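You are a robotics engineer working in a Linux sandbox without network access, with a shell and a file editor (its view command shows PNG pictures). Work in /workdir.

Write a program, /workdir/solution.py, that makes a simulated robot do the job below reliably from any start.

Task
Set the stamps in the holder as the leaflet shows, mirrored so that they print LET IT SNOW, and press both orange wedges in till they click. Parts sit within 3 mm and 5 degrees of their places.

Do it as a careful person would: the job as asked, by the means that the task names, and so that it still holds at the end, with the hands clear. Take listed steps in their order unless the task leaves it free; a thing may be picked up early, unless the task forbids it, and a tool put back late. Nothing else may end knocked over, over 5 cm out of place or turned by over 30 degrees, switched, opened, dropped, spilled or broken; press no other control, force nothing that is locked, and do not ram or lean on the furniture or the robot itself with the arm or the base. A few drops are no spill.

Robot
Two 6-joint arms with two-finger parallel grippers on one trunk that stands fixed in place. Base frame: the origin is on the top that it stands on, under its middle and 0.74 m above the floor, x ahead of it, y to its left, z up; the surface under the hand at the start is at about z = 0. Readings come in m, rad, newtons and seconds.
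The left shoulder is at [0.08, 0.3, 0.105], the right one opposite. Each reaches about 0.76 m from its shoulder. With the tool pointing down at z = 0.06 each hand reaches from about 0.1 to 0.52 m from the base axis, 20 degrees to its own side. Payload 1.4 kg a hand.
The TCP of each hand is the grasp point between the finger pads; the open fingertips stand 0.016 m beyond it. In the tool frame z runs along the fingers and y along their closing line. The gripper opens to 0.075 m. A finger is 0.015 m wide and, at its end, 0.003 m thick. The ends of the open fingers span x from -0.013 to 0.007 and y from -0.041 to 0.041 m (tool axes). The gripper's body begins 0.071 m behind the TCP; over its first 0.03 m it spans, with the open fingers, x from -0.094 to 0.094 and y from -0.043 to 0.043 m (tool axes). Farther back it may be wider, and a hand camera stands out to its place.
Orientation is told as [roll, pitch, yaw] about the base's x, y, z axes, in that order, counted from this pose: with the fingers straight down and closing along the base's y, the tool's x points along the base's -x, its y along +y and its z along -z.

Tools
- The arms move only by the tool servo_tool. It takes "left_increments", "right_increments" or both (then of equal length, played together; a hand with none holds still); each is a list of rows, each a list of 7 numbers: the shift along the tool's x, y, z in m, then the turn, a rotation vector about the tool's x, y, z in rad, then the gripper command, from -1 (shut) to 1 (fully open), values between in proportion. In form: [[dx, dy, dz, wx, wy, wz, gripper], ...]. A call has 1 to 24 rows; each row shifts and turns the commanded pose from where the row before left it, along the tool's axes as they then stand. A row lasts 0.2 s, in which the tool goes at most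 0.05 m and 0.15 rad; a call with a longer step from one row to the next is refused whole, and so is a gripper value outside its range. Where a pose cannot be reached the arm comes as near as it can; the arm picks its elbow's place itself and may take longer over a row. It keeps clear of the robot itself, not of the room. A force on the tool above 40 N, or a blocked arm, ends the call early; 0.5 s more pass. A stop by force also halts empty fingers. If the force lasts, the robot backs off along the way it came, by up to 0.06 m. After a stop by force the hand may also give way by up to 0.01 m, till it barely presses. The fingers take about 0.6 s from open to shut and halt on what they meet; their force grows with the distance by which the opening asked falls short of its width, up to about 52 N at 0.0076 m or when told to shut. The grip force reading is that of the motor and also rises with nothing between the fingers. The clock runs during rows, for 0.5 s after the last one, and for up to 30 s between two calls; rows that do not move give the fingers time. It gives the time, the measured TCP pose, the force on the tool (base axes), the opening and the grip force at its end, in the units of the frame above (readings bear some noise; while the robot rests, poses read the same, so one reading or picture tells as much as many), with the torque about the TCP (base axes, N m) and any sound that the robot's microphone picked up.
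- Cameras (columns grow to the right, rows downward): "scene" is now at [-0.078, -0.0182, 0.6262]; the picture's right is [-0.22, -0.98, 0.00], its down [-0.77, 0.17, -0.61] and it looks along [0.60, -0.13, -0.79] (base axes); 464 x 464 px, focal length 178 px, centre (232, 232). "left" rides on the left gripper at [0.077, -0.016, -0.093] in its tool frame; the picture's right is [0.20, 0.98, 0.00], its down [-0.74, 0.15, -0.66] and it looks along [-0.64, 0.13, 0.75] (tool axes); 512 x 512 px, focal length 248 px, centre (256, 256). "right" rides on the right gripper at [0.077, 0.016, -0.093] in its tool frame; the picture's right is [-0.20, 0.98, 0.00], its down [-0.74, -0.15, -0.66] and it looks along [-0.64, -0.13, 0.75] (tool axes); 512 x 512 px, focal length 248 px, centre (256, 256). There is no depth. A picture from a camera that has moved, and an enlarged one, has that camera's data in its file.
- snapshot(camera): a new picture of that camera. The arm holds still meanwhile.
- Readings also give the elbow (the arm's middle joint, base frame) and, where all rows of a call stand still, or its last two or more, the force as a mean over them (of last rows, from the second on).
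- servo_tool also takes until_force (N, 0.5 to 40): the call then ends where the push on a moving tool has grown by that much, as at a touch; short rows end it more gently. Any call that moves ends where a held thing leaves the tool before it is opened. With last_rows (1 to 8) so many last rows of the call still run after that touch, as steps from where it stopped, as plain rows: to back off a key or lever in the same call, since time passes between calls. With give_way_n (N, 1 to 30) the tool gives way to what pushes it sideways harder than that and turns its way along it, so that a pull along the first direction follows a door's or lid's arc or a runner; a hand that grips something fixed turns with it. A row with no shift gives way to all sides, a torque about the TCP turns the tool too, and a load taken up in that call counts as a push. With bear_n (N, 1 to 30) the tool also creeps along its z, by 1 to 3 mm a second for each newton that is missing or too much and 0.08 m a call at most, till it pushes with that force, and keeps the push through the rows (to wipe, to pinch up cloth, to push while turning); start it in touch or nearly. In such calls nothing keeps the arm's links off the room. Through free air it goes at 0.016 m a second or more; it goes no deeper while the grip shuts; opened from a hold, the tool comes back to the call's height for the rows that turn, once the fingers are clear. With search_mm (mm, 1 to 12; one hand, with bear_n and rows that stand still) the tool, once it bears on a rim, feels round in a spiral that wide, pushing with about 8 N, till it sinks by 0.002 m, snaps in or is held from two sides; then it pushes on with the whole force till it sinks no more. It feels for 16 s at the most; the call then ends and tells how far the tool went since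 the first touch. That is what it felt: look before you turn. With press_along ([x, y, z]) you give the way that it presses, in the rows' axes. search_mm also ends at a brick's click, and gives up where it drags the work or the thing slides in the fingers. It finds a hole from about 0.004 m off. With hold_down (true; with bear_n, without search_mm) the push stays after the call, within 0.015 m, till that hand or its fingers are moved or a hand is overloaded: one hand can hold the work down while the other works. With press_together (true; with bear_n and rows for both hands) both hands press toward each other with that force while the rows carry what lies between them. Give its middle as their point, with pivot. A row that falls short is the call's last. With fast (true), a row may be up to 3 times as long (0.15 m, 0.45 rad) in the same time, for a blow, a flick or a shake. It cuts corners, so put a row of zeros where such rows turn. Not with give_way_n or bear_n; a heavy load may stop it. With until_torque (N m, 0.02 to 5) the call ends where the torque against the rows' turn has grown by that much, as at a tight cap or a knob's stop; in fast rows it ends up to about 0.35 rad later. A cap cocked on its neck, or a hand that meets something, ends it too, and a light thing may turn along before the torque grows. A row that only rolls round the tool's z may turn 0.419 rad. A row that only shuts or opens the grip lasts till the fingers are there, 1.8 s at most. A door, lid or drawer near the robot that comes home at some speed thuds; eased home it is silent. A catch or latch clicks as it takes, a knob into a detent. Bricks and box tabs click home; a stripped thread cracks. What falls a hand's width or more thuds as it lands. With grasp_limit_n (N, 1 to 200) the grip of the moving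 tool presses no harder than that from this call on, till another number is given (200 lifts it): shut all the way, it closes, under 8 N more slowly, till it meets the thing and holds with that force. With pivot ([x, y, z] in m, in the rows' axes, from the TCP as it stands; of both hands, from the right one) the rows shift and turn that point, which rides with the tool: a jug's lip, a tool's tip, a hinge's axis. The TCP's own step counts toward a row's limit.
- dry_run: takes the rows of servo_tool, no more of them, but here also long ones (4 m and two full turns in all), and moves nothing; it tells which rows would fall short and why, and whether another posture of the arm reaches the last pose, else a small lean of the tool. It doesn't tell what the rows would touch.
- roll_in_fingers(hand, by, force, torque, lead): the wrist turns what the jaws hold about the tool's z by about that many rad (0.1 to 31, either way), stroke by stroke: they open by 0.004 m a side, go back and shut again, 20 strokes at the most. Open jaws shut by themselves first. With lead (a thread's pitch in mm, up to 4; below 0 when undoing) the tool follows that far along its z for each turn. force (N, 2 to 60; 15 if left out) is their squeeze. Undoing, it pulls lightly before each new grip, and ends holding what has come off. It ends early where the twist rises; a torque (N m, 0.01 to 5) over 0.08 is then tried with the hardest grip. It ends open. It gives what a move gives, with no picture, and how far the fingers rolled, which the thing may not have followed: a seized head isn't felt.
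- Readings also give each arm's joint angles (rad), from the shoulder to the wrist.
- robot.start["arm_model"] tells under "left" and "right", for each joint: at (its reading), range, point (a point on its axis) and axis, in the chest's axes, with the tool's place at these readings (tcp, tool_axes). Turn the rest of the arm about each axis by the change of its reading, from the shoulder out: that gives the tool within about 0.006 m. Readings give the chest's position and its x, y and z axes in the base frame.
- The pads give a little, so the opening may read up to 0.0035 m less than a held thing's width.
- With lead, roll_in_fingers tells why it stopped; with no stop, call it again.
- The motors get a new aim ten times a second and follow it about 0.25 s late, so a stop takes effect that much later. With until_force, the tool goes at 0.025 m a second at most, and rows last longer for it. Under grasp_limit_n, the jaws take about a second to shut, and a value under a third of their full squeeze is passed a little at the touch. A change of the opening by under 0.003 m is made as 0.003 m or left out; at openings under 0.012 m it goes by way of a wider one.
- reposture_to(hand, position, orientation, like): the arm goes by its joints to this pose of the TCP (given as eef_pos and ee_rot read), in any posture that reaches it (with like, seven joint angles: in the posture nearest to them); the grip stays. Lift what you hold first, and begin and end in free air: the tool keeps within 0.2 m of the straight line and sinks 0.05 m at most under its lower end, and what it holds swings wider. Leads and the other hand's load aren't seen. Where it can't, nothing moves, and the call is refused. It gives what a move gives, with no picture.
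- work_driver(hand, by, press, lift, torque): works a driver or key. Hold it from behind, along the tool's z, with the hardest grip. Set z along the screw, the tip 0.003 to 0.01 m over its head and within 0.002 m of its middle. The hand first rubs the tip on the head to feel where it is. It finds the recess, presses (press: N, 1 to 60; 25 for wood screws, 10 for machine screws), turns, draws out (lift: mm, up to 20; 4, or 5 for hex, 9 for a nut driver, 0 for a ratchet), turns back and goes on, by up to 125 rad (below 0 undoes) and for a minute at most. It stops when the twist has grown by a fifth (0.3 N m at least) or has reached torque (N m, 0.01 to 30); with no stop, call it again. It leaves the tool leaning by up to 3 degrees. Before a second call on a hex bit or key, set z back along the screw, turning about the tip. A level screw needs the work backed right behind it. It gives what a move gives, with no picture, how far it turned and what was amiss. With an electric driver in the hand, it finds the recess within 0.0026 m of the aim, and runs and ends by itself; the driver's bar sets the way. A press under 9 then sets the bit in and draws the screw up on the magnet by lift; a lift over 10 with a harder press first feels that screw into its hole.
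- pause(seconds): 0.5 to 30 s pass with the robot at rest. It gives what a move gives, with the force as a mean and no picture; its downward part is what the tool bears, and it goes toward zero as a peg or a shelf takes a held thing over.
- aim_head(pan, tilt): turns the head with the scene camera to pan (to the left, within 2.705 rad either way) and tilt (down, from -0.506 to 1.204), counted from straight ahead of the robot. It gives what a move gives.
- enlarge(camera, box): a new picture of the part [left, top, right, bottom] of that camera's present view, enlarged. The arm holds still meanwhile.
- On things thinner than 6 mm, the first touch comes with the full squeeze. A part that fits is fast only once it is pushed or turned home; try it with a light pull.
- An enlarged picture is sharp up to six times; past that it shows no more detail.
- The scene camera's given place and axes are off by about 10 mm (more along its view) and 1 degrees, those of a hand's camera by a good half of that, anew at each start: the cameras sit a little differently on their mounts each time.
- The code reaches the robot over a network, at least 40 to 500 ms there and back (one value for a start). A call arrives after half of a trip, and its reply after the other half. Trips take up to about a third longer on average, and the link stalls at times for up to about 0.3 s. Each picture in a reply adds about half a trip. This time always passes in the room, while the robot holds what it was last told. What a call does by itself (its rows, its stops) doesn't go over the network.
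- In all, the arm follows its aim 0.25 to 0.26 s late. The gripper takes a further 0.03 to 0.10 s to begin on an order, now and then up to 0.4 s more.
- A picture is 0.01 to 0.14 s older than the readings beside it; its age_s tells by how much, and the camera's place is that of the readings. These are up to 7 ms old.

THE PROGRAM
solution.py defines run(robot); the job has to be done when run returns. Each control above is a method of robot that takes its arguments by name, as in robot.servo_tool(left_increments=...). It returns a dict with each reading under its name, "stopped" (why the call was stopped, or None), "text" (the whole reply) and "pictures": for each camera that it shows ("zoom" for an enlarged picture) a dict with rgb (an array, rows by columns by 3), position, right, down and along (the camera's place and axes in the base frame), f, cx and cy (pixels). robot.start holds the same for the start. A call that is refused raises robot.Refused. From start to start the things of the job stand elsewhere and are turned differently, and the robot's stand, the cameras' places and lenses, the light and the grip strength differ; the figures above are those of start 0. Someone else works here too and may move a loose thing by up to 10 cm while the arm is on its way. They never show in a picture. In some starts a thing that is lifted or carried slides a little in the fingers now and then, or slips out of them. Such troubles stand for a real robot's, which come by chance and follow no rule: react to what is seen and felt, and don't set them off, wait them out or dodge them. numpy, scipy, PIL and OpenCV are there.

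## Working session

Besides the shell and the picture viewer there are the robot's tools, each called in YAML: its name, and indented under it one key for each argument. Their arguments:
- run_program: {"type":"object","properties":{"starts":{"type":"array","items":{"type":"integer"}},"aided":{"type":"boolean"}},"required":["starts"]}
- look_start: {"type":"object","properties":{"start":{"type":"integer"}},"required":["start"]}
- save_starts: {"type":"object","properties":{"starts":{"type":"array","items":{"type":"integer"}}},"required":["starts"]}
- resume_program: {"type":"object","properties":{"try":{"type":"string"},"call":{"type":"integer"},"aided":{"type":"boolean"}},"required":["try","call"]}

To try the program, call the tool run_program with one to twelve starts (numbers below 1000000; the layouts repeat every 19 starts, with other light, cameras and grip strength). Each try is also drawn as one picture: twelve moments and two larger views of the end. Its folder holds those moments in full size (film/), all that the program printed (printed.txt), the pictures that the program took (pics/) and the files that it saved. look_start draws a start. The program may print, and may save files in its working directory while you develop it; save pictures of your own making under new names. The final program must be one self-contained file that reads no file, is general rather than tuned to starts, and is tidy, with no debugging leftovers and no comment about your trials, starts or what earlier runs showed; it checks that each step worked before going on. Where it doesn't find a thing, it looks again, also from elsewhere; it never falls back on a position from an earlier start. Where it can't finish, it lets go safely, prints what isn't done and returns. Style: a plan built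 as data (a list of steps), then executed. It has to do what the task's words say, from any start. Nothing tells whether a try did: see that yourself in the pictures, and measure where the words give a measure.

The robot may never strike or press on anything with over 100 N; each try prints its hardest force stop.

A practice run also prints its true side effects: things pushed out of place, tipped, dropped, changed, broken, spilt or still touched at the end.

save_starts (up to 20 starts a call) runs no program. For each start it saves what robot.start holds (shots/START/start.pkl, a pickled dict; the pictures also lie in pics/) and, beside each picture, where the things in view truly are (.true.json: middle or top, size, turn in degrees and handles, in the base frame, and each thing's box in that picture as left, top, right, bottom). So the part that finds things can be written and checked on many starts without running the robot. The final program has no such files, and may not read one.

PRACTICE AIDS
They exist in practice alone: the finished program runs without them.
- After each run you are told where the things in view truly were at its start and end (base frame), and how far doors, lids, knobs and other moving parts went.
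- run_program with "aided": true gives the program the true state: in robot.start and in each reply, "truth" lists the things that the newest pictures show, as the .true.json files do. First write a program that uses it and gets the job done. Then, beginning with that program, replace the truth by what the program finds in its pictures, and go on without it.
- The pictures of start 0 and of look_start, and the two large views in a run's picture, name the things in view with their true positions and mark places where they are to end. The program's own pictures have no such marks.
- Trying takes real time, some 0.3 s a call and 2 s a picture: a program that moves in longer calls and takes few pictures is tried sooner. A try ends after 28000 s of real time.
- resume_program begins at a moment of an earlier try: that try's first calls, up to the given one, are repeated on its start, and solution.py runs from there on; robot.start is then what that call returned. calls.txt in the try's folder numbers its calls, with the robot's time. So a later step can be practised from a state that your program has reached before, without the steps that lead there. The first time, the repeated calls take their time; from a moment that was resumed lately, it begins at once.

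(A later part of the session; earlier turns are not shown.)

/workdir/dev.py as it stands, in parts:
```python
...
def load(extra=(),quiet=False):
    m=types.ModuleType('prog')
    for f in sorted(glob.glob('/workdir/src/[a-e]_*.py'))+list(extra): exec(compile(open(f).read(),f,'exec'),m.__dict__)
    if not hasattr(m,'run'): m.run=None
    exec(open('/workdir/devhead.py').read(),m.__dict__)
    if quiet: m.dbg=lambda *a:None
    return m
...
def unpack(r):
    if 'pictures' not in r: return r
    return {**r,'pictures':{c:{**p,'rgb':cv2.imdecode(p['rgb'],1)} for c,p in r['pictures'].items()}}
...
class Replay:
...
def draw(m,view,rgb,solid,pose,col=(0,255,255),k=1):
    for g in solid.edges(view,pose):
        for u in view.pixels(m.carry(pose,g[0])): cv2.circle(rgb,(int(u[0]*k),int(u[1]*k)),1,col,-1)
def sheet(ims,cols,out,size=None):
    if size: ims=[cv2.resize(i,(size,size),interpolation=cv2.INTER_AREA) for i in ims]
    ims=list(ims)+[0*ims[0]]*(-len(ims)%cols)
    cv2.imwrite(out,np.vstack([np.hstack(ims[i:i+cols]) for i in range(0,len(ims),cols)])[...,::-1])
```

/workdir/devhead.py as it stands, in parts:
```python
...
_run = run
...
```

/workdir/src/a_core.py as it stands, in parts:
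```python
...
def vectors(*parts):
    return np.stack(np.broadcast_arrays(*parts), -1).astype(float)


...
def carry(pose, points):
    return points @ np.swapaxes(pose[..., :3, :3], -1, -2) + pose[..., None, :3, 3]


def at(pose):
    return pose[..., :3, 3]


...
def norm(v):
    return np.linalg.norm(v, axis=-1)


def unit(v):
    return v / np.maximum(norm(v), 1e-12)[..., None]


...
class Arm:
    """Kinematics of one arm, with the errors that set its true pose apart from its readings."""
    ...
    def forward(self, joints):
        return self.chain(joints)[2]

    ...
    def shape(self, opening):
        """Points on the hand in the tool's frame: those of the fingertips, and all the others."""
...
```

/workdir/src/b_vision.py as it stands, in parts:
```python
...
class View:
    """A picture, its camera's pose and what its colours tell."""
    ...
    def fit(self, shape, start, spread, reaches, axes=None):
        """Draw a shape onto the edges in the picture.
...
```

```bash
cd /workdir; cat > t15.py <<'EOF'
from dev import *
import re
m=load(quiet=True)
st=pickle.load(open('shots/0/start.pkl','rb'))
arm=m.Arm('right',st)
B,OK=pickle.load(open('selfb.pkl','rb'))
pts=np.vstack(arm.shape(0.034))
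ims=[]
for z0,z1 in ((0,.06),(.06,.12),(.12,.2),(.2,.4)):
    im=np.full((500,500,3),255,np.uint8)
    px=lambda p:(int(250-p[1]*1000),int(250-p[0]*1000))
    for T,q in B['trunk']:
        for p in m.carry(T,pts):
            if z0<p[2]<z1: cv2.circle(im,px(p),1,(255,0,0),-1)
    for k,T in OK:
        if k=='trunk':
            for p in m.carry(T,pts):
                if z0<p[2]<z1: cv2.circle(im,px(p),1,(0,160,0),-1)
    cv2.circle(im,(250,250),30,(0,0,255),1);ims.append(im)
sheet(ims,2,'pics/trunk.png')
EOF
python3 t15.py; ls runs/020_start0/film | head
```

```text
00_0s.png
01_21s.png
02_37s.png
03_58s.png
04_79s.png
05_94s.png
06_117s.png
07_137s.png
08_169s.png
09_209s.png
```

View /workdir/pics/trunk.png

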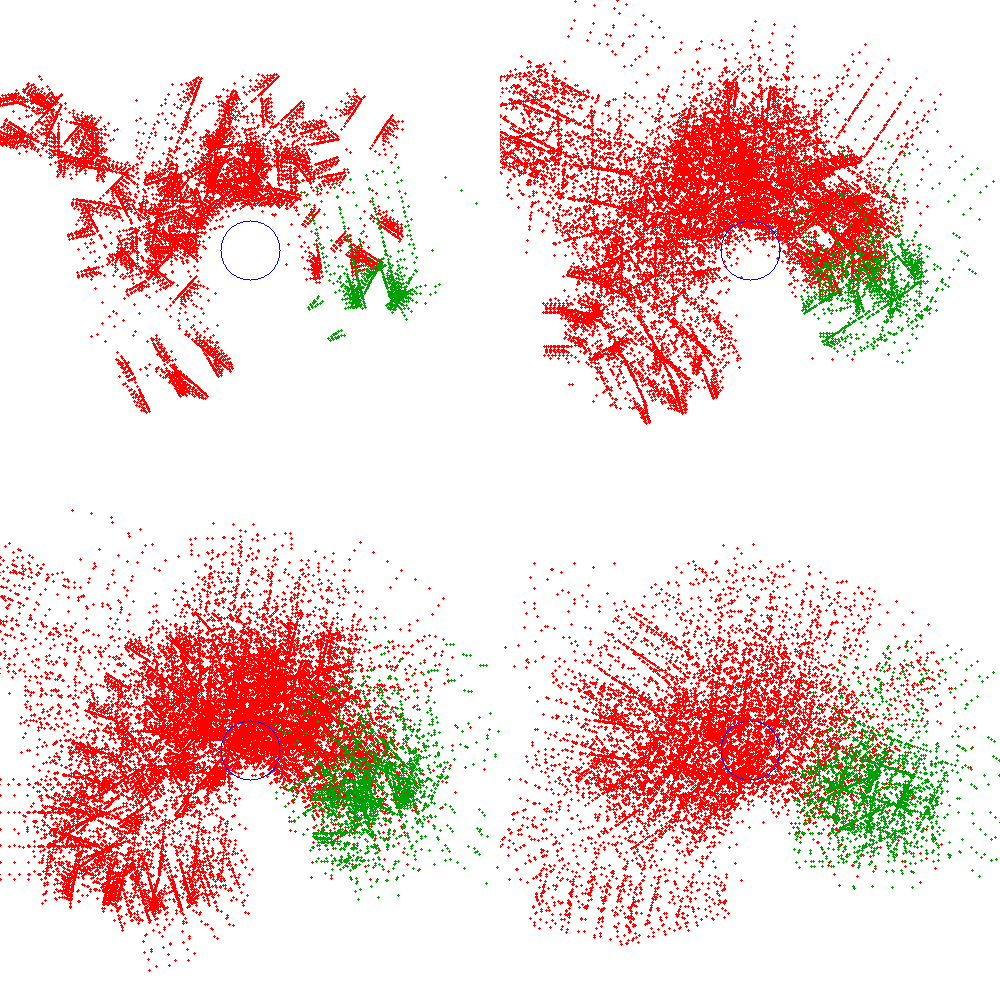

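View /workdir/runs/019_start102/film.png

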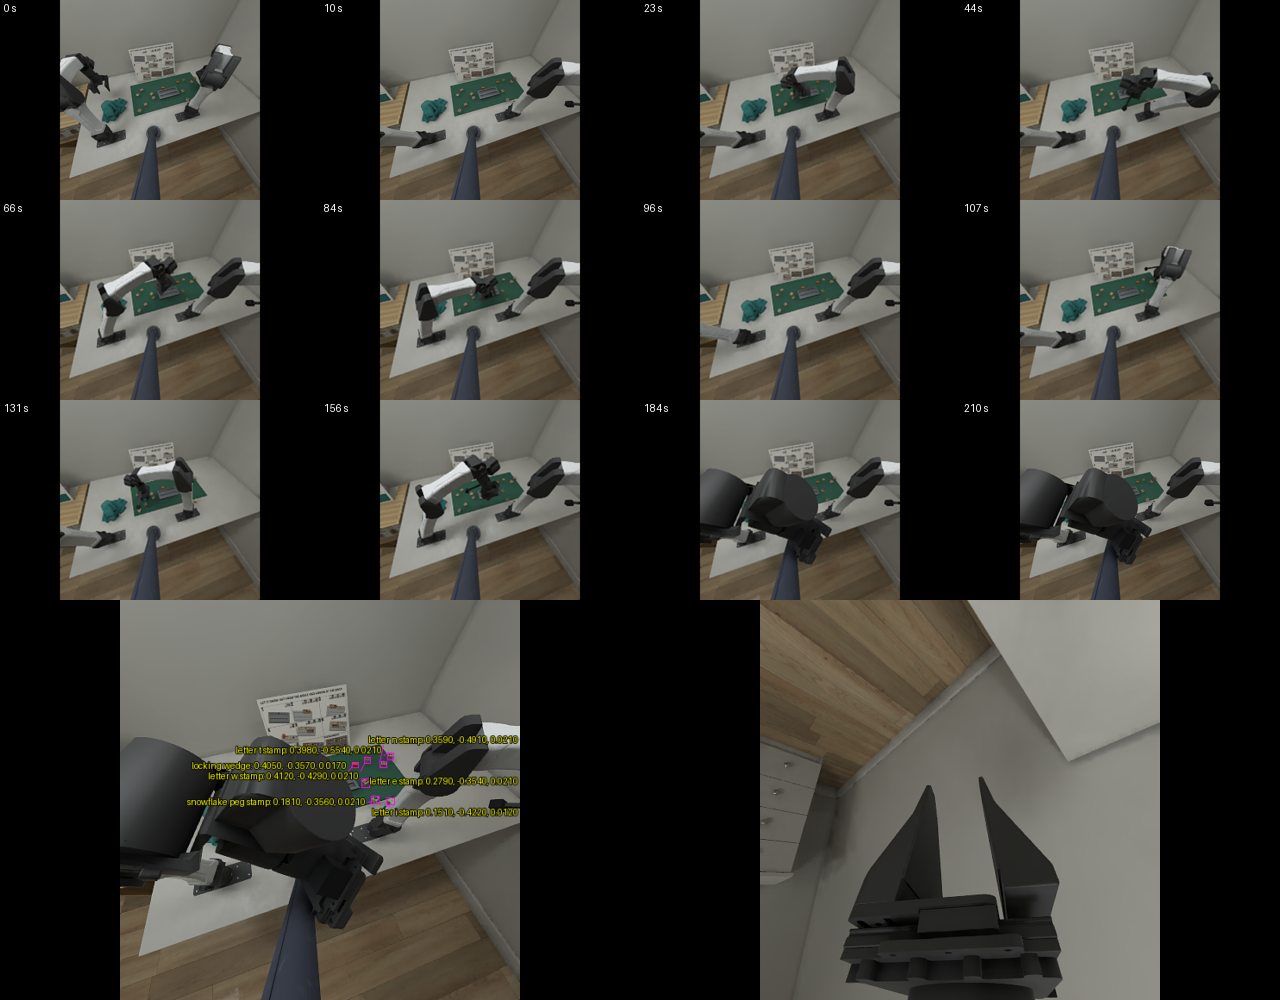

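```bash
cd /workdir; cat t7.py; grep -n "^\[\(34[4-9]\|35[0-9]\|36[0-9]\)\]" runs/019_start105/notes.txt | cut -c1-170 | cut -d: -f2-; grep  "^\[\(25[0-6]\)\]" runs/019_start105/notes.txt | cut -c1-170;  grep  "^\[\(13[3-9]\|46[89]\|47[0-8]\)\]" runs/019_start101/notes.txt | cut -c1-200; python3 t7.py 019_start102 "[49,56,75,77]" 2 450; cp pics/calls.png pics/c1.png;  python3 t7.py 019_start105 "[351,360,253,348]" 2 500
```

```text
from dev import *
st,calls=log(sys.argv[1]);ims=[]
for n in eval(sys.argv[2]):
    r=unpack(calls[n-1][2])
    if 'pictures' not in r or not r['pictures']: continue
    rgb=np.clip(255*(list(r['pictures'].values())[0]['rgb']/255.)**0.75,0,255).astype(np.uint8).copy()
    cv2.putText(rgb,str(n),(5,25),0,0.8,(255,255,0),2);ims.append(rgb)
sheet(ims,int(sys.argv[3]) if len(sys.argv)>3 else 3,'pics/calls.png',int(sys.argv[4]) if len(sys.argv)>4 else 400)
[344]   holder 0.384 [-1.62 -1.46 -0.95 -0.15  0.1  -0.2 ]
[345]   grasp 1.277 [ 3.04 -0.57 20.93] [ 3.09 -0.58 20.88] [-0.02  0.21 -0.01]
[346]   play left 2 t 637.000 [ 295.1  -123.84   78.93] F [2.5, -4.2, 0.9] w 0.023  
[346]   off [ 2.71 -0.    0.53 -0.09  0.47 -0.55]
[347]   play left 6 t 639.000 [ 296.12 -123.23   62.43] F [1.2, -2.7, 0.7] w 0.023  
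[347]   off [ 2.68  1.04 -1.11 -0.09  0.36 -0.54]
[348]   holder 0.289 [ 0.21  0.75  1.62  0.02 -0.06 -0.03]
[349]   play left 4 t 640.900 [ 296.48 -123.28   93.25] F [-0.3, 0.4, -2.2] w 0.023  
[349]   off [-0.39  0.22 -0.73 -0.13 -0.04  0.21]
[350]   play left 8 t 643.300 [322.14  33.77 183.06] F [1.6, -1.2, 1.5] w 0.023  
[351] find_holder 1.297
[351] rim share 0.980
[351] update 2.322 [-1.05  0.63 -0.41 -0.81 -0.39 -0.85]
[351] MISHAP the holder is not where it was
[352]   play left 8 t 646.300 [ 296.37 -126.54   88.12] F [-1.8, 4.1, -0.8] w 0.023  
[353]   holder 0.374 [-0.14 -0.47 -0.76 -0.14  0.13  0.11]
[354]   grasp 1.277 [ 2.89 -0.51 20.45] [ 3.04 -0.57 20.93] [-0.03  0.05 -0.  ]
[355]   play left 2 t 648.200 [ 296.57 -126.24   78.87] F [2.8, -3.2, 0.7] w 0.023  
[355]   off [-0.32 -0.32  1.64  0.31  0.38  0.59]
[356]   play left 6 t 650.100 [ 296.77 -125.13   61.89] F [1.1, -1.7, -0.2] w 0.023  
[356]   off [ 0.3  -0.07  0.23  0.26  0.26  0.49]
[357]   holder 0.293 [0.35 0.37 0.99 0.01 0.11 0.05]
[358]   play left 4 t 652.100 [ 296.06 -124.94   91.97] F [-0.8, 2.2, -1.1] w 0.023  
[358]   off [ 0.14 -0.82 -0.15 -0.25 -0.33  0.21]
[359]   play left 8 t 654.500 [319.01  34.2  181.72] F [2.5, -2.4, 1.5] w 0.023  
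[360] find_holder 1.283
[360] rim share 0.977
[360] update 1.767 [-0.88  0.48 -0.12 -0.6  -0.16 -0.9 ]
[360] MISHAP the holder is not where it was
[360] PUT 1.266 [0.25 0.08 0.01] -25.000
[361]   play left 10 t 657.900 [239.    82.91  81.13] F [0.9, -1.8, 1.0] w 0.023  
[362]   grasp 0.946 [ 2.76 -0.45 20.37] [ 2.89 -0.51 20.45] [-0.04 -0.67 -0.  ]
[363]   play left 9 t 660.800 [240.71  80.    48.78] F [-0.3, 0.3, 0.9] w 0.023  
[363]   off [ 0.19 -1.37 -0.01  0.33  0.05  0.12]
[364]   play left 11 t 663.000 [241.02  80.9   41.57] F [-1.9, 1.5, -0.7] w 0.023 stopped in row 7 (left hand): the force on the tool changed by as much as was asked;
[364]   landed [-0.4  -0.43 -1.7   0.28 -0.    0.02]
[365]   play left 1 t 663.900 [241.02  80.9   41.67] F [0.7, 0.4, -0.7] w 0.034  
[366]   play left 4 t 665.500 [241.03  79.71  74.09] F [0.5, -0.7, -1.0] w 0.034  
[366]   off [-0.72 -1.16 -0.12  0.04 -0.06 -0.05]
[366] PICK * right -0.000 [244.31  78.36  39.44] tilt -0.000
[367]   play left 24 t 671.700 [-93.29 566.78 238.57] F [1.5, -2.9, -2.7] w 0.034  
[368]   play left 4 t 673.300 [-126.36  544.93  246.33] F [0.9, -1.2, -2.3] w 0.034  
[369]   play right 24 t 678.900 [ 445.4  -316.81  146.51] F [0.2, -0.1, 1.3] w 0.034  
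[250]   holder 0.613 [ 0.44  0.07 -0.12  0.4   0.09 -0.11]
[251]   seated T [0.97 0.4  0.67 0.24] 0.970
[251] ===== set wedge in row 1
[251] PICK wedge right 3.247 [415.51  -1.52  33.89] tilt -40.000
[252]   play right 12 t 462.200 [411.64  -1.72  71.68] F [2.4, 2.0, -0.3] w 0.034  
[253]  part? wedge 1.304 [424.84   5.8   18.09]
[253]   moved [ 0.5  -1.11 -2.13 -0.   -0.4  -0.  ]
[253]   is wedge [0. 0. 0.] up [-0.  1.  0.] yaw -139.830
[253] MISHAP the part needs another grip
[254]   play right 4 t 464.400 [410.79  -1.17  99.68] F [0.3, -0.3, -1.7] w 0.034  
[254]   off [ 1.49  0.83  1.36  0.04 -0.12 -0.08]
[254] PICK wedge right 3.393 [422.85   4.12  35.51] tilt -15.000
[255]   play right 7 t 467.300 [423.45   3.42  76.32] F [-4.1, -3.0, -1.3] w 0.034  
[256]  part? wedge 1.243 [423.27   5.16  17.96]
[256]   moved [-0.52 -0.12  1.61  0.    0.25  0.  ]
[256]   is wedge [0. 0. 0.] up [-0.  1.  0.] yaw -139.584
[133]   holder 0.985 [-0.22 -0.26  0.71 -0.11 -0.09  0.08]
[134]   seated E [0.93 0.5  0.72 0.55] 0.926
[134] ===== set T in row 1
[134] PICK T right 1.076 [ 457.02 -315.44   40.49] tilt -0.000
[135]   play right 7 t 248.900 [ 454.95 -314.62   80.47] F [-3.7, -0.1, -1.4] w 0.034  
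[136]   gone T
[136] MISHAP the part is not where it was
[136] PICK T right -0.000 [ 328.88 -630.58   43.44] tilt -0.000
[137]   play right 24 t 255.300 [ 357.34 -582.13   85.71] F [-0.1, -1.2, 0.8] w 0.034  
[138]   play right 7 t 257.400 [ 332.03 -631.43   88.39] F [-1.0, 1.6, -0.8] w 0.034  
[139]  part? stamp 1.199 [ 332.19 -627.29   26.66]
[139]   moved [ 2.3  -1.81  0.72  0.   -0.   -0.29]
[139]   is T [0.98 0.78 0.78] up [ 0. -0.  1.] yaw 67.323
[468]   play right 24 t 742.600 [  28.6  -569.54  206.46] F [-0.1, 1.6, -2.0] w 0.034  
[469]   play right 9 t 745.000 [-101.41 -534.08  239.1 ] F [-0.3, 0.4, -1.0] w 0.034  
[470]   play left 24 t 750.500 [557.8  267.79 200.79] F [-1.0, 0.7, -1.6] w 0.034  
[471]   play left 16 t 754.400 [ 397.51 -162.31   61.05] F [0.5, -1.7, 2.0] w 0.034  
[472]  part? wedge 1.299 [ 416.93 -169.12   14.39]
[472]   moved [ 5.74 -2.43 -7.14  0.   -0.11 -0.  ]
[472]   is wedge [0. 0. 0.] up [-0.  1. -0.] yaw -187.486
[472]  part? stamp 0.232 [ 566.25 -245.55   15.66]
[472]  part? stamp 0.336 [ 584.5  -239.61   19.46]
[473]   play left 3 t 756.300 [ 404.18 -166.98   47.62] F [0.0, -1.4, 0.6] w 0.034  
[473]   off [ 6.33  0.47  3.56 -0.28  0.45 -0.02]
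[474]   play left 8 t 758.500 [ 406.83 -169.29   34.52] F [-0.9, 3.2, 0.8] w 0.034 stopped in row 8 (left hand): the force on the tool changed by as much as was asked; the commanded pose now lies on t
[474] MISHAP the fingers met something
[475]   play left 4 t 760.000 [ 407.11 -169.57   65.95] F [-2.9, 4.7, -0.8] w 0.034  
[475]   off [-1.24 -0.15 -0.77  0.08 -0.05  0.09]
[475] PICK wedge right 2.514 [ 406.06 -167.69   28.18] tilt -45.000
[476]   play left 24 t 766.500 [417.28 581.86 171.42] F [5.5, 2.2, 2.4] w 0.034  
[477]   play left 18 t 770.800 [-107.    545.04  240.19] F [-0.2, 0.9, 0.4] w 0.034  
[478]   play right 24 t 776.300 [ 406.8  -169.23   65.41] F [0.9, 0.7, 0.9] w 0.034  
```

View /workdir/pics/c1.png

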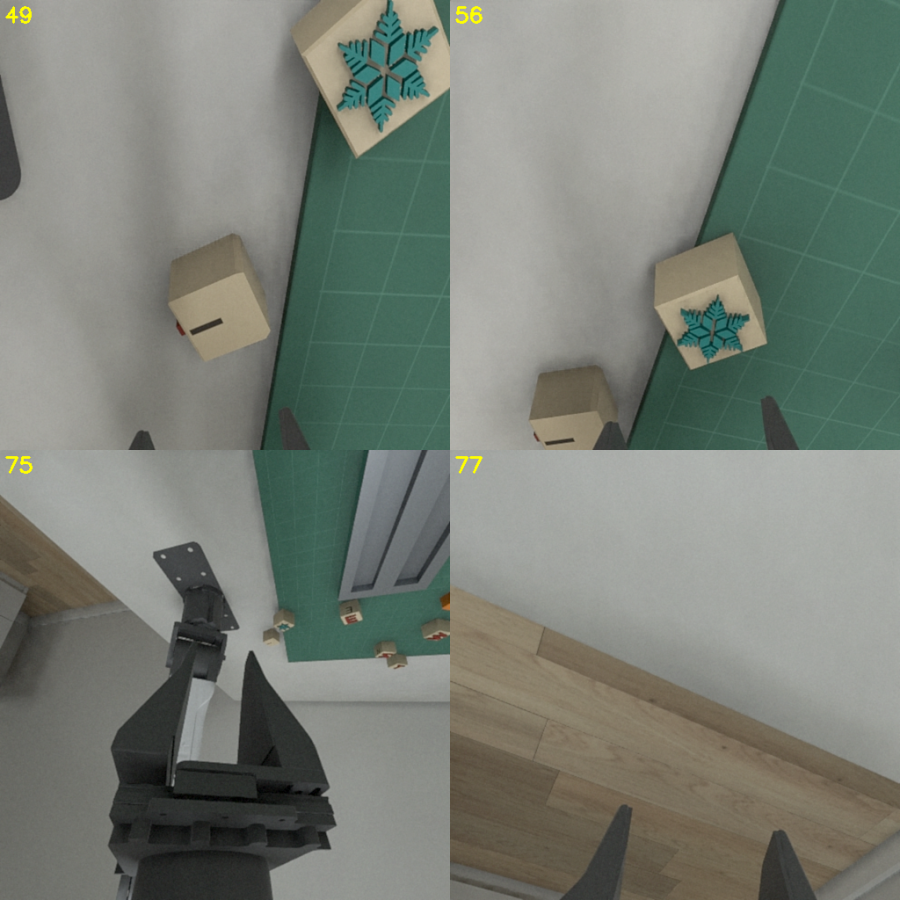

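View /workdir/pics/calls.png

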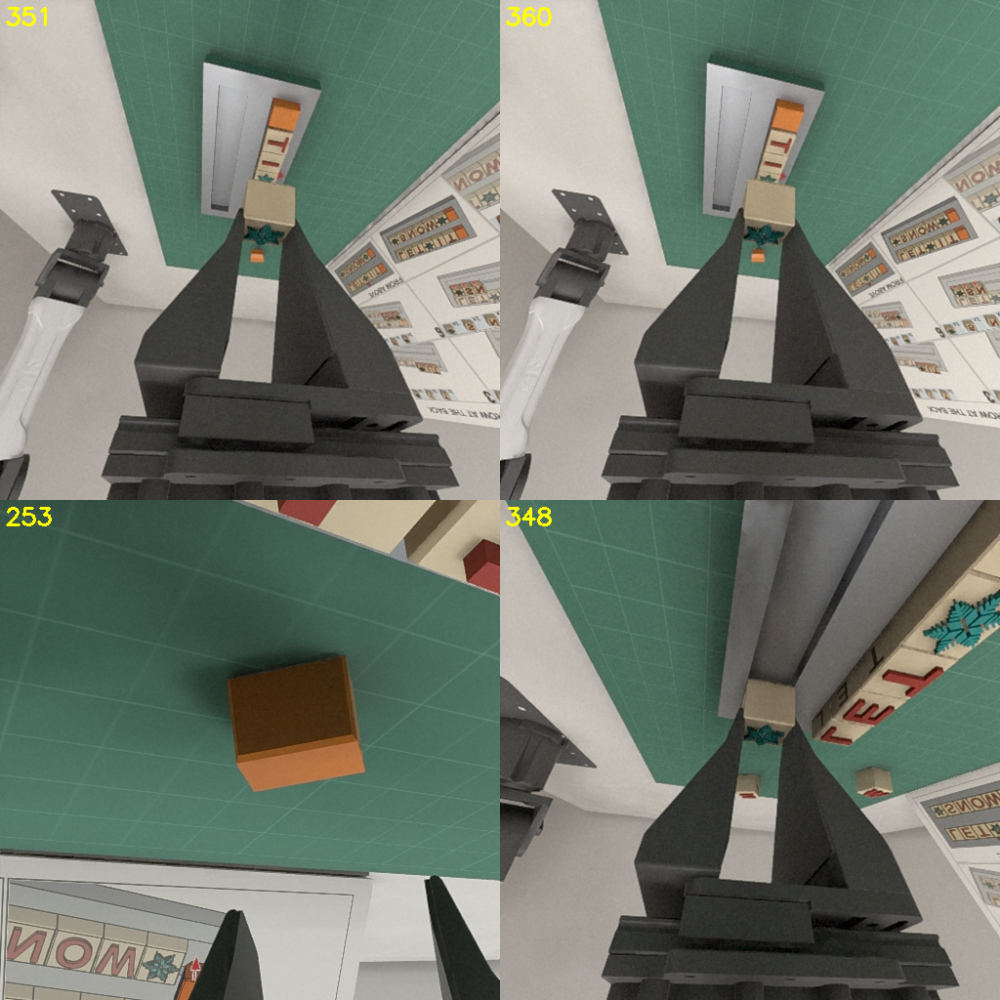

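```bash
cd /workdir; cat > t16.py <<'EOF'
# replay a run up to a call and draw find_part's results for it
from dev import *
m=load()
run,n=sys.argv[1],int(sys.argv[2])
ims=[]
fp=m.View.find_part
def find_part(v,mask,point,ground,hints):
    r=fp(v,mask,point,ground,hints)
    if len(m._calls)==n:
        rgb=list(unpack(R.calls[n-1][2])['pictures'].values())[0]['rgb'].copy()
        print(r[2],r[1]); 
        if r[1] is not None: draw(m,v,rgb,r[0],r[1])
        ims.extend([rgb,np.uint8(np.clip(v.warmth*127+128,0,255))[...,None].repeat(3,2),(v.parts*255)[...,None].repeat(3,2)])
        pickle.dump((v.__dict__,mask,point),open('v.pkl','wb'))
    return r
m.View.find_part=find_part
m.dbg=lambda *a:None
R=Replay(run,m,n)
try: m._run(R)
except End as e: print(e)
sheet(ims,3,'pics/fit.png',500)
EOF
python3 t16.py 019_start102 49
```

```text
0.7473099426099986 [[ 0.89 -0.44  0.1   0.16]
 [ 0.45  0.88 -0.15 -0.42]
 [-0.02  0.18  0.98  0.02]
 [ 0.    0.    0.    1.  ]]
end of log
```

View /workdir/pics/fit.png

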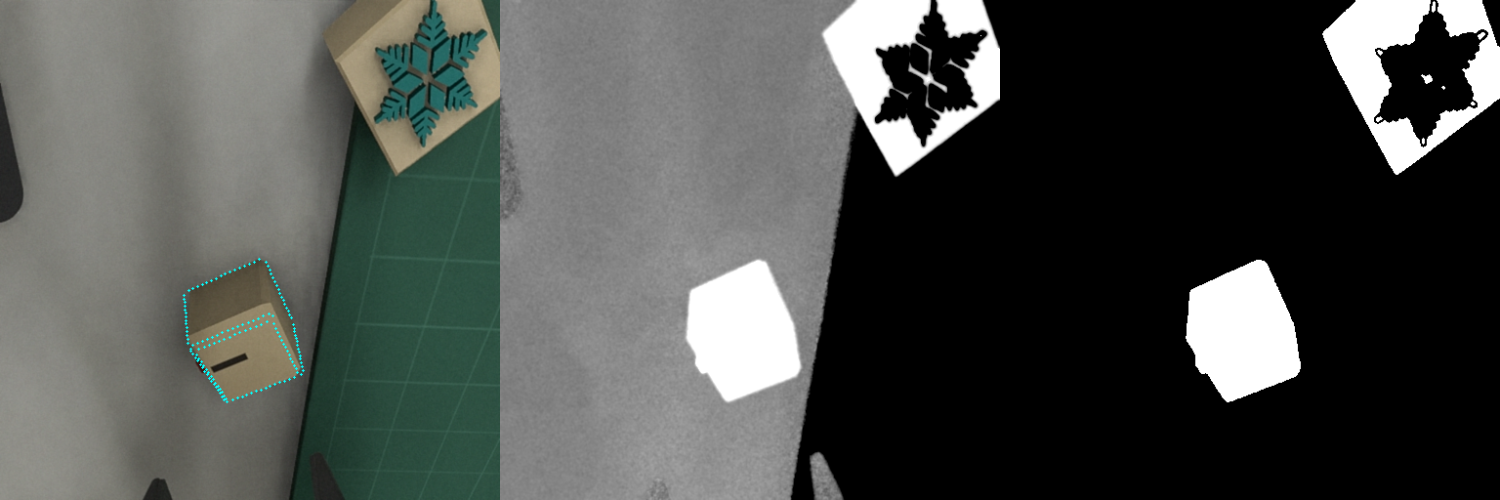

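```bash
cd /workdir; cat > t17.py <<'EOF'
from dev import *
from scipy.optimize import minimize
m=load(quiet=True)
st=pickle.load(open('shots/0/start.pkl','rb'))
arm=m.Arm('right',st)
B,OK=pickle.load(open('selfb.pkl','rb'))
Q=np.array([q for T,q in B['base']]);Q[:,0]=0
T=arm.forward(Q)
tips,bulk=arm.shape(0.034);print(len(tips),len(bulk))
P=m.carry(T,np.vstack([tips,bulk]))-np.r_[arm.base,0]
def val(a,b,P=P):
    d1=np.sqrt(P[...,0]**2+P[...,1]**2+np.maximum(P[...,2]-.105,0)**2)
    u=m.vectors(np.sin(Q[:,1]),0,np.cos(Q[:,1]))[:,None];D=P-[.02,0,.105]
    t=np.clip((D*u).sum(-1),0,.264);d2=np.linalg.norm(D-t[...,None]*u,axis=-1)
    return np.minimum(d1-a,d2-b).min(1)*1e3
for a in (0,.05,.055,.06,.065):
  for b in (.03,.035,.04,.045):
    print(a,b,np.percentile(val(a,b),[0,5,25,50,75,95,100]))
v=val(.055,.04)
for i in np.argsort(-v)[:14]: print(v[i].round(0),np.degrees(Q[i]).round(0),(m.at(T[i])-np.r_[arm.base,0])*1e3)
EOF
python3 t17.py;  python3 - <<'EOF'
import json,glob
import numpy as np
for s in range(19):
    P=[]
    for f in glob.glob(f'/workdir/shots/{s}/pics/*.true.json'):
        P+=[t['centre'] for t in json.load(open(f))['things'] if ('stamp' in t['name'] or 'wedge' in t['name']) and 'holder' not in t['name']]
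    a=np.unique(np.array(P),axis=0)
    dr=np.hypot(a[:,0]-.06,a[:,1]+.3); dl=np.hypot(a[:,0]-.06,a[:,1]-.3); dt=np.hypot(a[:,0],a[:,1])
    print(s,len(a),a.min(0),a.max(0),'right',dr.min().round(3),dl[dr.argmin()].round(3),'left',dl.min().round(3),'trunk',dt.min().round(3))
EOF
```

```text
124 274
0 0.03 [-9.2  -3.74  7.38 11.11 14.02 18.48 23.1 ]
0 0.035 [-14.2   -8.74   2.38   6.11   9.02  13.48  18.1 ]
0 0.04 [-19.2  -13.74  -2.62   1.11   4.02   8.48  13.1 ]
0 0.045 [-24.2  -18.74  -7.62  -3.89  -0.98   3.48   8.1 ]
0.05 0.03 [-11.4   -6.71   2.77   7.33  11.77  15.98  22.7 ]
0.05 0.035 [-14.2   -9.06   1.92   5.19   8.14  13.07  18.1 ]
0.05 0.04 [-19.2  -13.74  -2.91   0.9    3.57   8.41  13.1 ]
0.05 0.045 [-24.2  -18.74  -7.62  -3.89  -0.98   3.48   8.1 ]
0.055 0.03 [-16.4   -9.    -1.51   2.9    7.06  11.09  17.7 ]
0.055 0.035 [-16.4  -11.71  -2.23   2.33   6.77  10.98  17.7 ]
0.055 0.04 [-19.2  -14.06  -3.08   0.19   3.14   8.07  13.1 ]
0.055 0.045 [-24.2  -18.74  -7.91  -4.1   -1.43   3.41   8.1 ]
0.06 0.03 [-21.4  -12.64  -5.56  -1.81   2.08   6.55  12.7 ]
0.06 0.035 [-21.4  -14.    -6.51  -2.1    2.06   6.09  12.7 ]
0.06 0.04 [-21.4  -16.71  -7.23  -2.67   1.77   5.98  12.7 ]
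0.06 0.045 [-24.2  -19.06  -8.08  -4.81  -1.86   3.07   8.1 ]
0.065 0.03 [-26.4  -17.64  -9.89  -6.34  -2.89   1.55   7.7 ]
0.065 0.035 [-26.4  -17.64 -10.56  -6.81  -2.92   1.55   7.7 ]
0.065 0.04 [-26.4  -19.   -11.51  -7.1   -2.94   1.09   7.7 ]
0.065 0.045 [-26.4  -21.71 -12.23  -7.67  -3.23   0.98   7.7 ]
13.0 [  0. -39. 154.  50.  56. -65.] [143.67  60.78  28.76]
13.0 [  0. -44. 147.  33.  82.  -8.] [221.43  15.87  93.92]
10.0 [  0. -27. 154.  61.  72.  68.] [88.44 89.74 26.05]
9.0 [  0. -44. 147.  35.  92.   2.] [218.96  -4.07  93.05]
9.0 [  0. -30. 128.  86.  87.  32.] [ 83.25  31.48 122.27]
9.0 [  0. -35. 131.  83.  91.  22.] [ 83.75  14.53 115.01]
8.0 [  0. -42. 130.  85.  80. -53.] [ 88.77  -6.38 125.91]
8.0 [  0. -34. 150.  64.  88. -75.] [107.76 -37.21  27.91]
8.0 [  0. -47. 132.  83.  78. -43.] [ 84.82   5.6  123.63]
8.0 [  0. -32. 127.  86.  89.  16.] [ 80.85  13.7  126.54]
8.0 [  0. -35. 139.  74.  91.  23.] [87.78 14.72 77.94]
7.0 [  0. -42. 132.  83.  97.  41.] [ 87.6    8.42 118.18]
7.0 [  0. -27. 130.  86.  85.  33.] [ 79.9   39.21 114.71]
7.0 [  0. -29. 151.  60.  85.  62.] [101.72  51.46  21.19]
0 13 [ 0.181 -0.449  0.017] [0.483 0.164 0.021] right 0.121 0.606 left 0.218 trunk 0.227
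1 13 [ 0.12  -0.527  0.012] [0.489 0.135 0.021] right 0.146 0.637 left 0.213 trunk 0.141
2 13 [ 0.148 -0.351  0.012] [0.492 0.201 0.021] right 0.126 0.578 left 0.161 trunk 0.222
3 14 [ 0.193 -0.401  0.017] [0.486 0.228 0.021] right 0.173 0.549 left 0.164 trunk 0.245
4 14 [ 0.07  -0.637  0.012] [0.476 0.046 0.021] right 0.124 0.724 left 0.376 trunk 0.211
5 13 [ 0.176 -0.441  0.017] [0.477 0.16  0.021] right 0.154 0.511 left 0.21 trunk 0.244
6 14 [ 0.07  -0.625  0.012] [ 0.472 -0.002  0.021] right 0.126 0.689 left 0.33 trunk 0.193
7 14 [ 0.151 -0.554  0.012] [0.412 0.067 0.021] right 0.133 0.667 left 0.273 trunk 0.214
8 14 [ 0.143 -0.463  0.017] [0.388 0.122 0.021] right 0.106 0.657 left 0.215 trunk 0.176
9 13 [ 0.136 -0.418  0.013] [0.461 0.179 0.021] right 0.176 0.579 left 0.203 trunk 0.147
10 14 [ 0.143 -0.406  0.013] [0.443 0.247 0.021] right 0.12 0.53 left 0.207 trunk 0.18
11 14 [ 0.022 -0.309  0.013] [0.438 0.344 0.021] right 0.084 0.615 left 0.142 trunk 0.118
12 13 [ 0.144 -0.427  0.012] [0.465 0.2   0.021] right 0.144 0.604 left 0.235 trunk 0.165
13 13 [ 0.158 -0.523  0.017] [0.482 0.067 0.021] right 0.122 0.6 left 0.253 trunk 0.172
14 12 [ 0.08  -0.448  0.013] [0.417 0.103 0.021] right 0.179 0.667 left 0.225 trunk 0.095
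15 14 [ 0.124 -0.456  0.013] [0.488 0.204 0.021] right 0.082 0.552 left 0.228 trunk 0.183
16 13 [ 0.142 -0.449  0.012] [0.501 0.189 0.021] right 0.118 0.61 left 0.138 trunk 0.236
17 13 [ 0.149 -0.455  0.012] [0.433 0.197 0.021] right 0.127 0.601 left 0.171 trunk 0.214
18 14 [ 0.146 -0.343  0.012] [0.49  0.234 0.021] right 0.122 0.622 left 0.186 trunk 0.189
```

```bash
cd /workdir; cat > t18.py <<'EOF'
from dev import *
from scipy.optimize import minimize
m=load(quiet=True)
for s in range(0,19,2):
    st=pickle.load(open(f'shots/{s}/start.pkl','rb'));print(s,np.array(st['pictures']['scene']['position'])*1e3,st['head pan, tilt'],st['arm_model']['left']['point'][0],st['chest position'])
st=pickle.load(open('shots/0/start.pkl','rb'))
arm=m.Arm('right',st)
B,OK=pickle.load(open('selfb.pkl','rb'))
Q=np.array([q for T,q in B['trunk']])
T=arm.forward(Q);P=m.carry(T,np.vstack(arm.shape(0.034)))
lean=m.vectors(Q[:,1],Q[:,1]+Q[:,2]-arm.BEND,Q[:,1]+Q[:,2]+Q[:,3])
r=.02+np.cumsum(np.c_[0*Q[:,0],arm.LINKS*np.sin(lean)],1);z=.105+np.cumsum(np.c_[0*Q[:,0],arm.LINKS*np.cos(lean)],1)
J=m.vectors(arm.base[0]+r*np.cos(Q[:,:1]),arm.base[1]+r*np.sin(Q[:,:1]),z)
L=np.concatenate([J[:,:-1]+t*(J[:,1:]-J[:,:-1]) for t in np.linspace(0,1,9)],1)
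def d(P,x0,x1):
    u=m.unit(np.array([x1-x0,0,.6]));D=P-[x0,0,0];return np.linalg.norm(D-(D@u)[...,None]*u,axis=-1).min(1)
def val(p): return np.minimum(d(P,p[0],p[1])-p[2],d(L,p[0],p[1])-p[3])*1e3
keep=d(P,0,-.1)<.1
o=minimize(lambda p:np.log1p((val(p)/5)**2).sum(),[0,-.1,.03,.06],method='Nelder-Mead');print(o.x*1e3,np.percentile(val(o.x),[0,5,25,50,75,95,100]))
v=val(o.x)
for i in np.argsort(-v)[:14]: print(v[i].round(0),np.degrees(Q[i]).round(0),m.at(T[i])*1e3)
EOF
python3 t18.py; python3 - <<'EOF'
import json,glob
for s in (11,15,14,4):
  for f in glob.glob(f'/workdir/shots/{s}/pics/*scene*.true.json'):
    print(s,[(t['name'],t['centre'],t['tilt']) for t in json.load(open(f))['things'] if t['centre'][0]<0.15])
EOF
```

```text
0 [-78.  -18.2 626.2] [-0.218, 0.913] [0.06, 0.3, -0.0409] [0.0, -0.0, 0.105]
2 [-82.8 -13.  619.6] [-0.168, 0.993] [0.06, 0.3, -0.0409] [-0.0001, -0.0, 0.1049]
4 [-80.4 -38.4 631.9] [-0.449, 0.846] [0.06, 0.3, -0.0409] [-0.0001, -0.0, 0.1051]
6 [-80.7 -43.2 634.7] [-0.497, 0.815] [0.06, 0.3, -0.0409] [-0.0001, -0.0, 0.1049]
8 [-90.2 -18.6 613.7] [-0.26, 1.072] [0.06, 0.3, -0.0409] [0.0001, -0.0, 0.1049]
10 [-77.3  -4.8 624.7] [-0.059, 0.93] [0.06, 0.3, -0.0409] [-0.0001, -0.0001, 0.1049]
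12 [-87.  -13.5 615.5] [-0.183, 1.047] [0.06, 0.3, -0.0409] [0.0001, 0.0001, 0.1052]
14 [-87.7 -20.1 616.3] [-0.272, 1.037] [0.06, 0.3, -0.0409] [-0.0001, 0.0002, 0.105]
16 [-80.6 -11.6 621.8] [-0.145, 0.967] [0.06, 0.3, -0.0409] [0.0001, -0.0002, 0.1051]
18 [-90.9   2.2 611. ] [0.031, 1.11] [0.06, 0.3, -0.0409] [0.0002, 0.0, 0.1049]
[  57.38 -198.33    9.77   42.99] [ -9.28  -6.87  -1.97   0.32   5.98  69.32 105.6 ]
106.0 [  81.   55.   43.   87.   67. -100.] [111.8  174.95  40.63]
101.0 [ 80.  37.  79.  26.  78. -15.] [129.73 235.22  45.47]
98.0 [ 83.  52.  52.  72.  77. -73.] [122.76 179.83  22.29]
89.0 [ 83.  58.  41.  77.  84. -56.] [134.71 184.1   20.88]
88.0 [ 84.  43.  67.  43. 103.  23.] [134.71 219.87  41.8 ]
88.0 [ 85.  35.  81.  26. 101.  14.] [128.74 231.36  55.23]
72.0 [ 90.  45.  62.  69.  87. -44.] [ 82.91 141.71  30.32]
70.0 [ 85.  36.  77.  36. 101.  17.] [125.75 208.5   53.03]
62.0 [ 92.  50.  47.  83.  90. -81.] [ 87.89 167.59  63.1 ]
61.0 [84. 53. 46. 74. 91.  9.] [106.82 165.98  41.33]
32.0 [94. 40. 75. 72. 83. 44.] [-13.79  74.58  25.68]
27.0 [ 101.   -9.  122.   73.   62. -101.] [-20.57 -98.68  86.32]
23.0 [101. -10. 127.  61.  65. -84.] [-14.07 -84.84  65.84]
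21.0 [ 99.  -7. 133.  54.  90.  90.] [-16.58 -87.66  32.15]
11 [('letter e stamp', [0.11, -0.043, 0.017], 25), ('letter i stamp', [0.022, -0.151, 0.013], 0), ('snowflake peg stamp', [0.144, -0.309, 0.021], 0)]
15 [('letter e stamp', [0.124, -0.248, 0.013], 0)]
14 [('snowflake peg stamp', [0.08, 0.051, 0.013], 0)]
4 [('letter i stamp', [0.07, -0.424, 0.013], 0), ('snowflake peg stamp', [0.14, -0.429, 0.013], 0)]
```

```bash
cd /workdir; cat >> t18.py <<'EOF'
print('----')
far=np.linalg.norm(P[...,:2]-[.06,.3],axis=-1).min(1)>0.085
P,L,Q,T=P[far],L[far],Q[far],T[far]
for x1 in (-.12,-.14,-.16,-.18,-.2):
    o=minimize(lambda p:np.log1p((val([0,x1,*p])/5)**2).sum(),[.03,.06],method='Nelder-Mead');print(x1,o.fun,o.x*1e3,np.percentile(val([0,x1,*o.x]),[0,5,25,50,75,95,100]))
v=val([0,-.16,.035,.06])
for i in np.argsort(-v)[:10]: print(v[i].round(0),np.degrees(Q[i]).round(0),m.at(T[i])*1e3)
print(np.sort(np.linalg.norm(m.carry(arm.forward(np.array([q for T,q in B['trunk']]))[~far],np.vstack(arm.shape(0.034)))[...,:2]-[.06,.3],axis=-1).min(1)))
EOF
python3 t18.py | sed -n '/----/,$p'
```

```text
----
-0.12 179.59727866680137 [20.65 33.72] [-19.19 -11.25  -5.11   1.85  13.11  26.79  36.42]
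-0.14 170.50955950436264 [24.88 43.39] [-20.22 -11.75  -5.3    0.98  12.18  25.02  34.96]
-0.16 160.85200587220575 [29.27 52.4 ] [-24.28 -12.71  -4.94   0.61  11.18  22.84  31.26]
-0.18 152.69942354619883 [33.61 61.26] [-21.84 -14.86  -3.89   0.31  10.22  20.67  27.37]
-0.2 151.81238220443197 [37.52 69.89] [-23.45 -16.55  -5.37   0.19   9.2   18.68  24.08]
26.0 [ 73.   8. 118.  52.  76.  98.] [72.95 14.79 44.53]
21.0 [ 76.  20. 105.  70.  79.  37.] [ 65.98 -39.99  47.74]
21.0 [ 83.  -4. 139.  10.  83. -10.] [86.9  22.29 20.07]
20.0 [ 85.  -0. 120.  38.  78. -27.] [73.95 15.14 59.98]
19.0 [ 86.  25. 102.  68. 105. -45.] [151.97 -30.81  31.91]
18.0 [ 84.  23. 102.  69.  88.   8.] [ 73.95 -43.58  31.96]
17.0 [ 87.   7. 114.  40.  77. -32.] [65.98 38.04 52.52]
17.0 [ 88.  -6. 130.  39.  92.   7.] [ 69.96 -40.59  40.27]
17.0 [ 86.  -6. 132.  27.  90.  -0.] [77.93 -7.6  34.73]
17.0 [ 90.  29.  97.  61. 109. -69.] [153.85  37.19  28.13]
[0.04 0.04 0.04 0.04 0.04 0.05 0.06 0.06 0.08 0.08 0.08 0.08]
```

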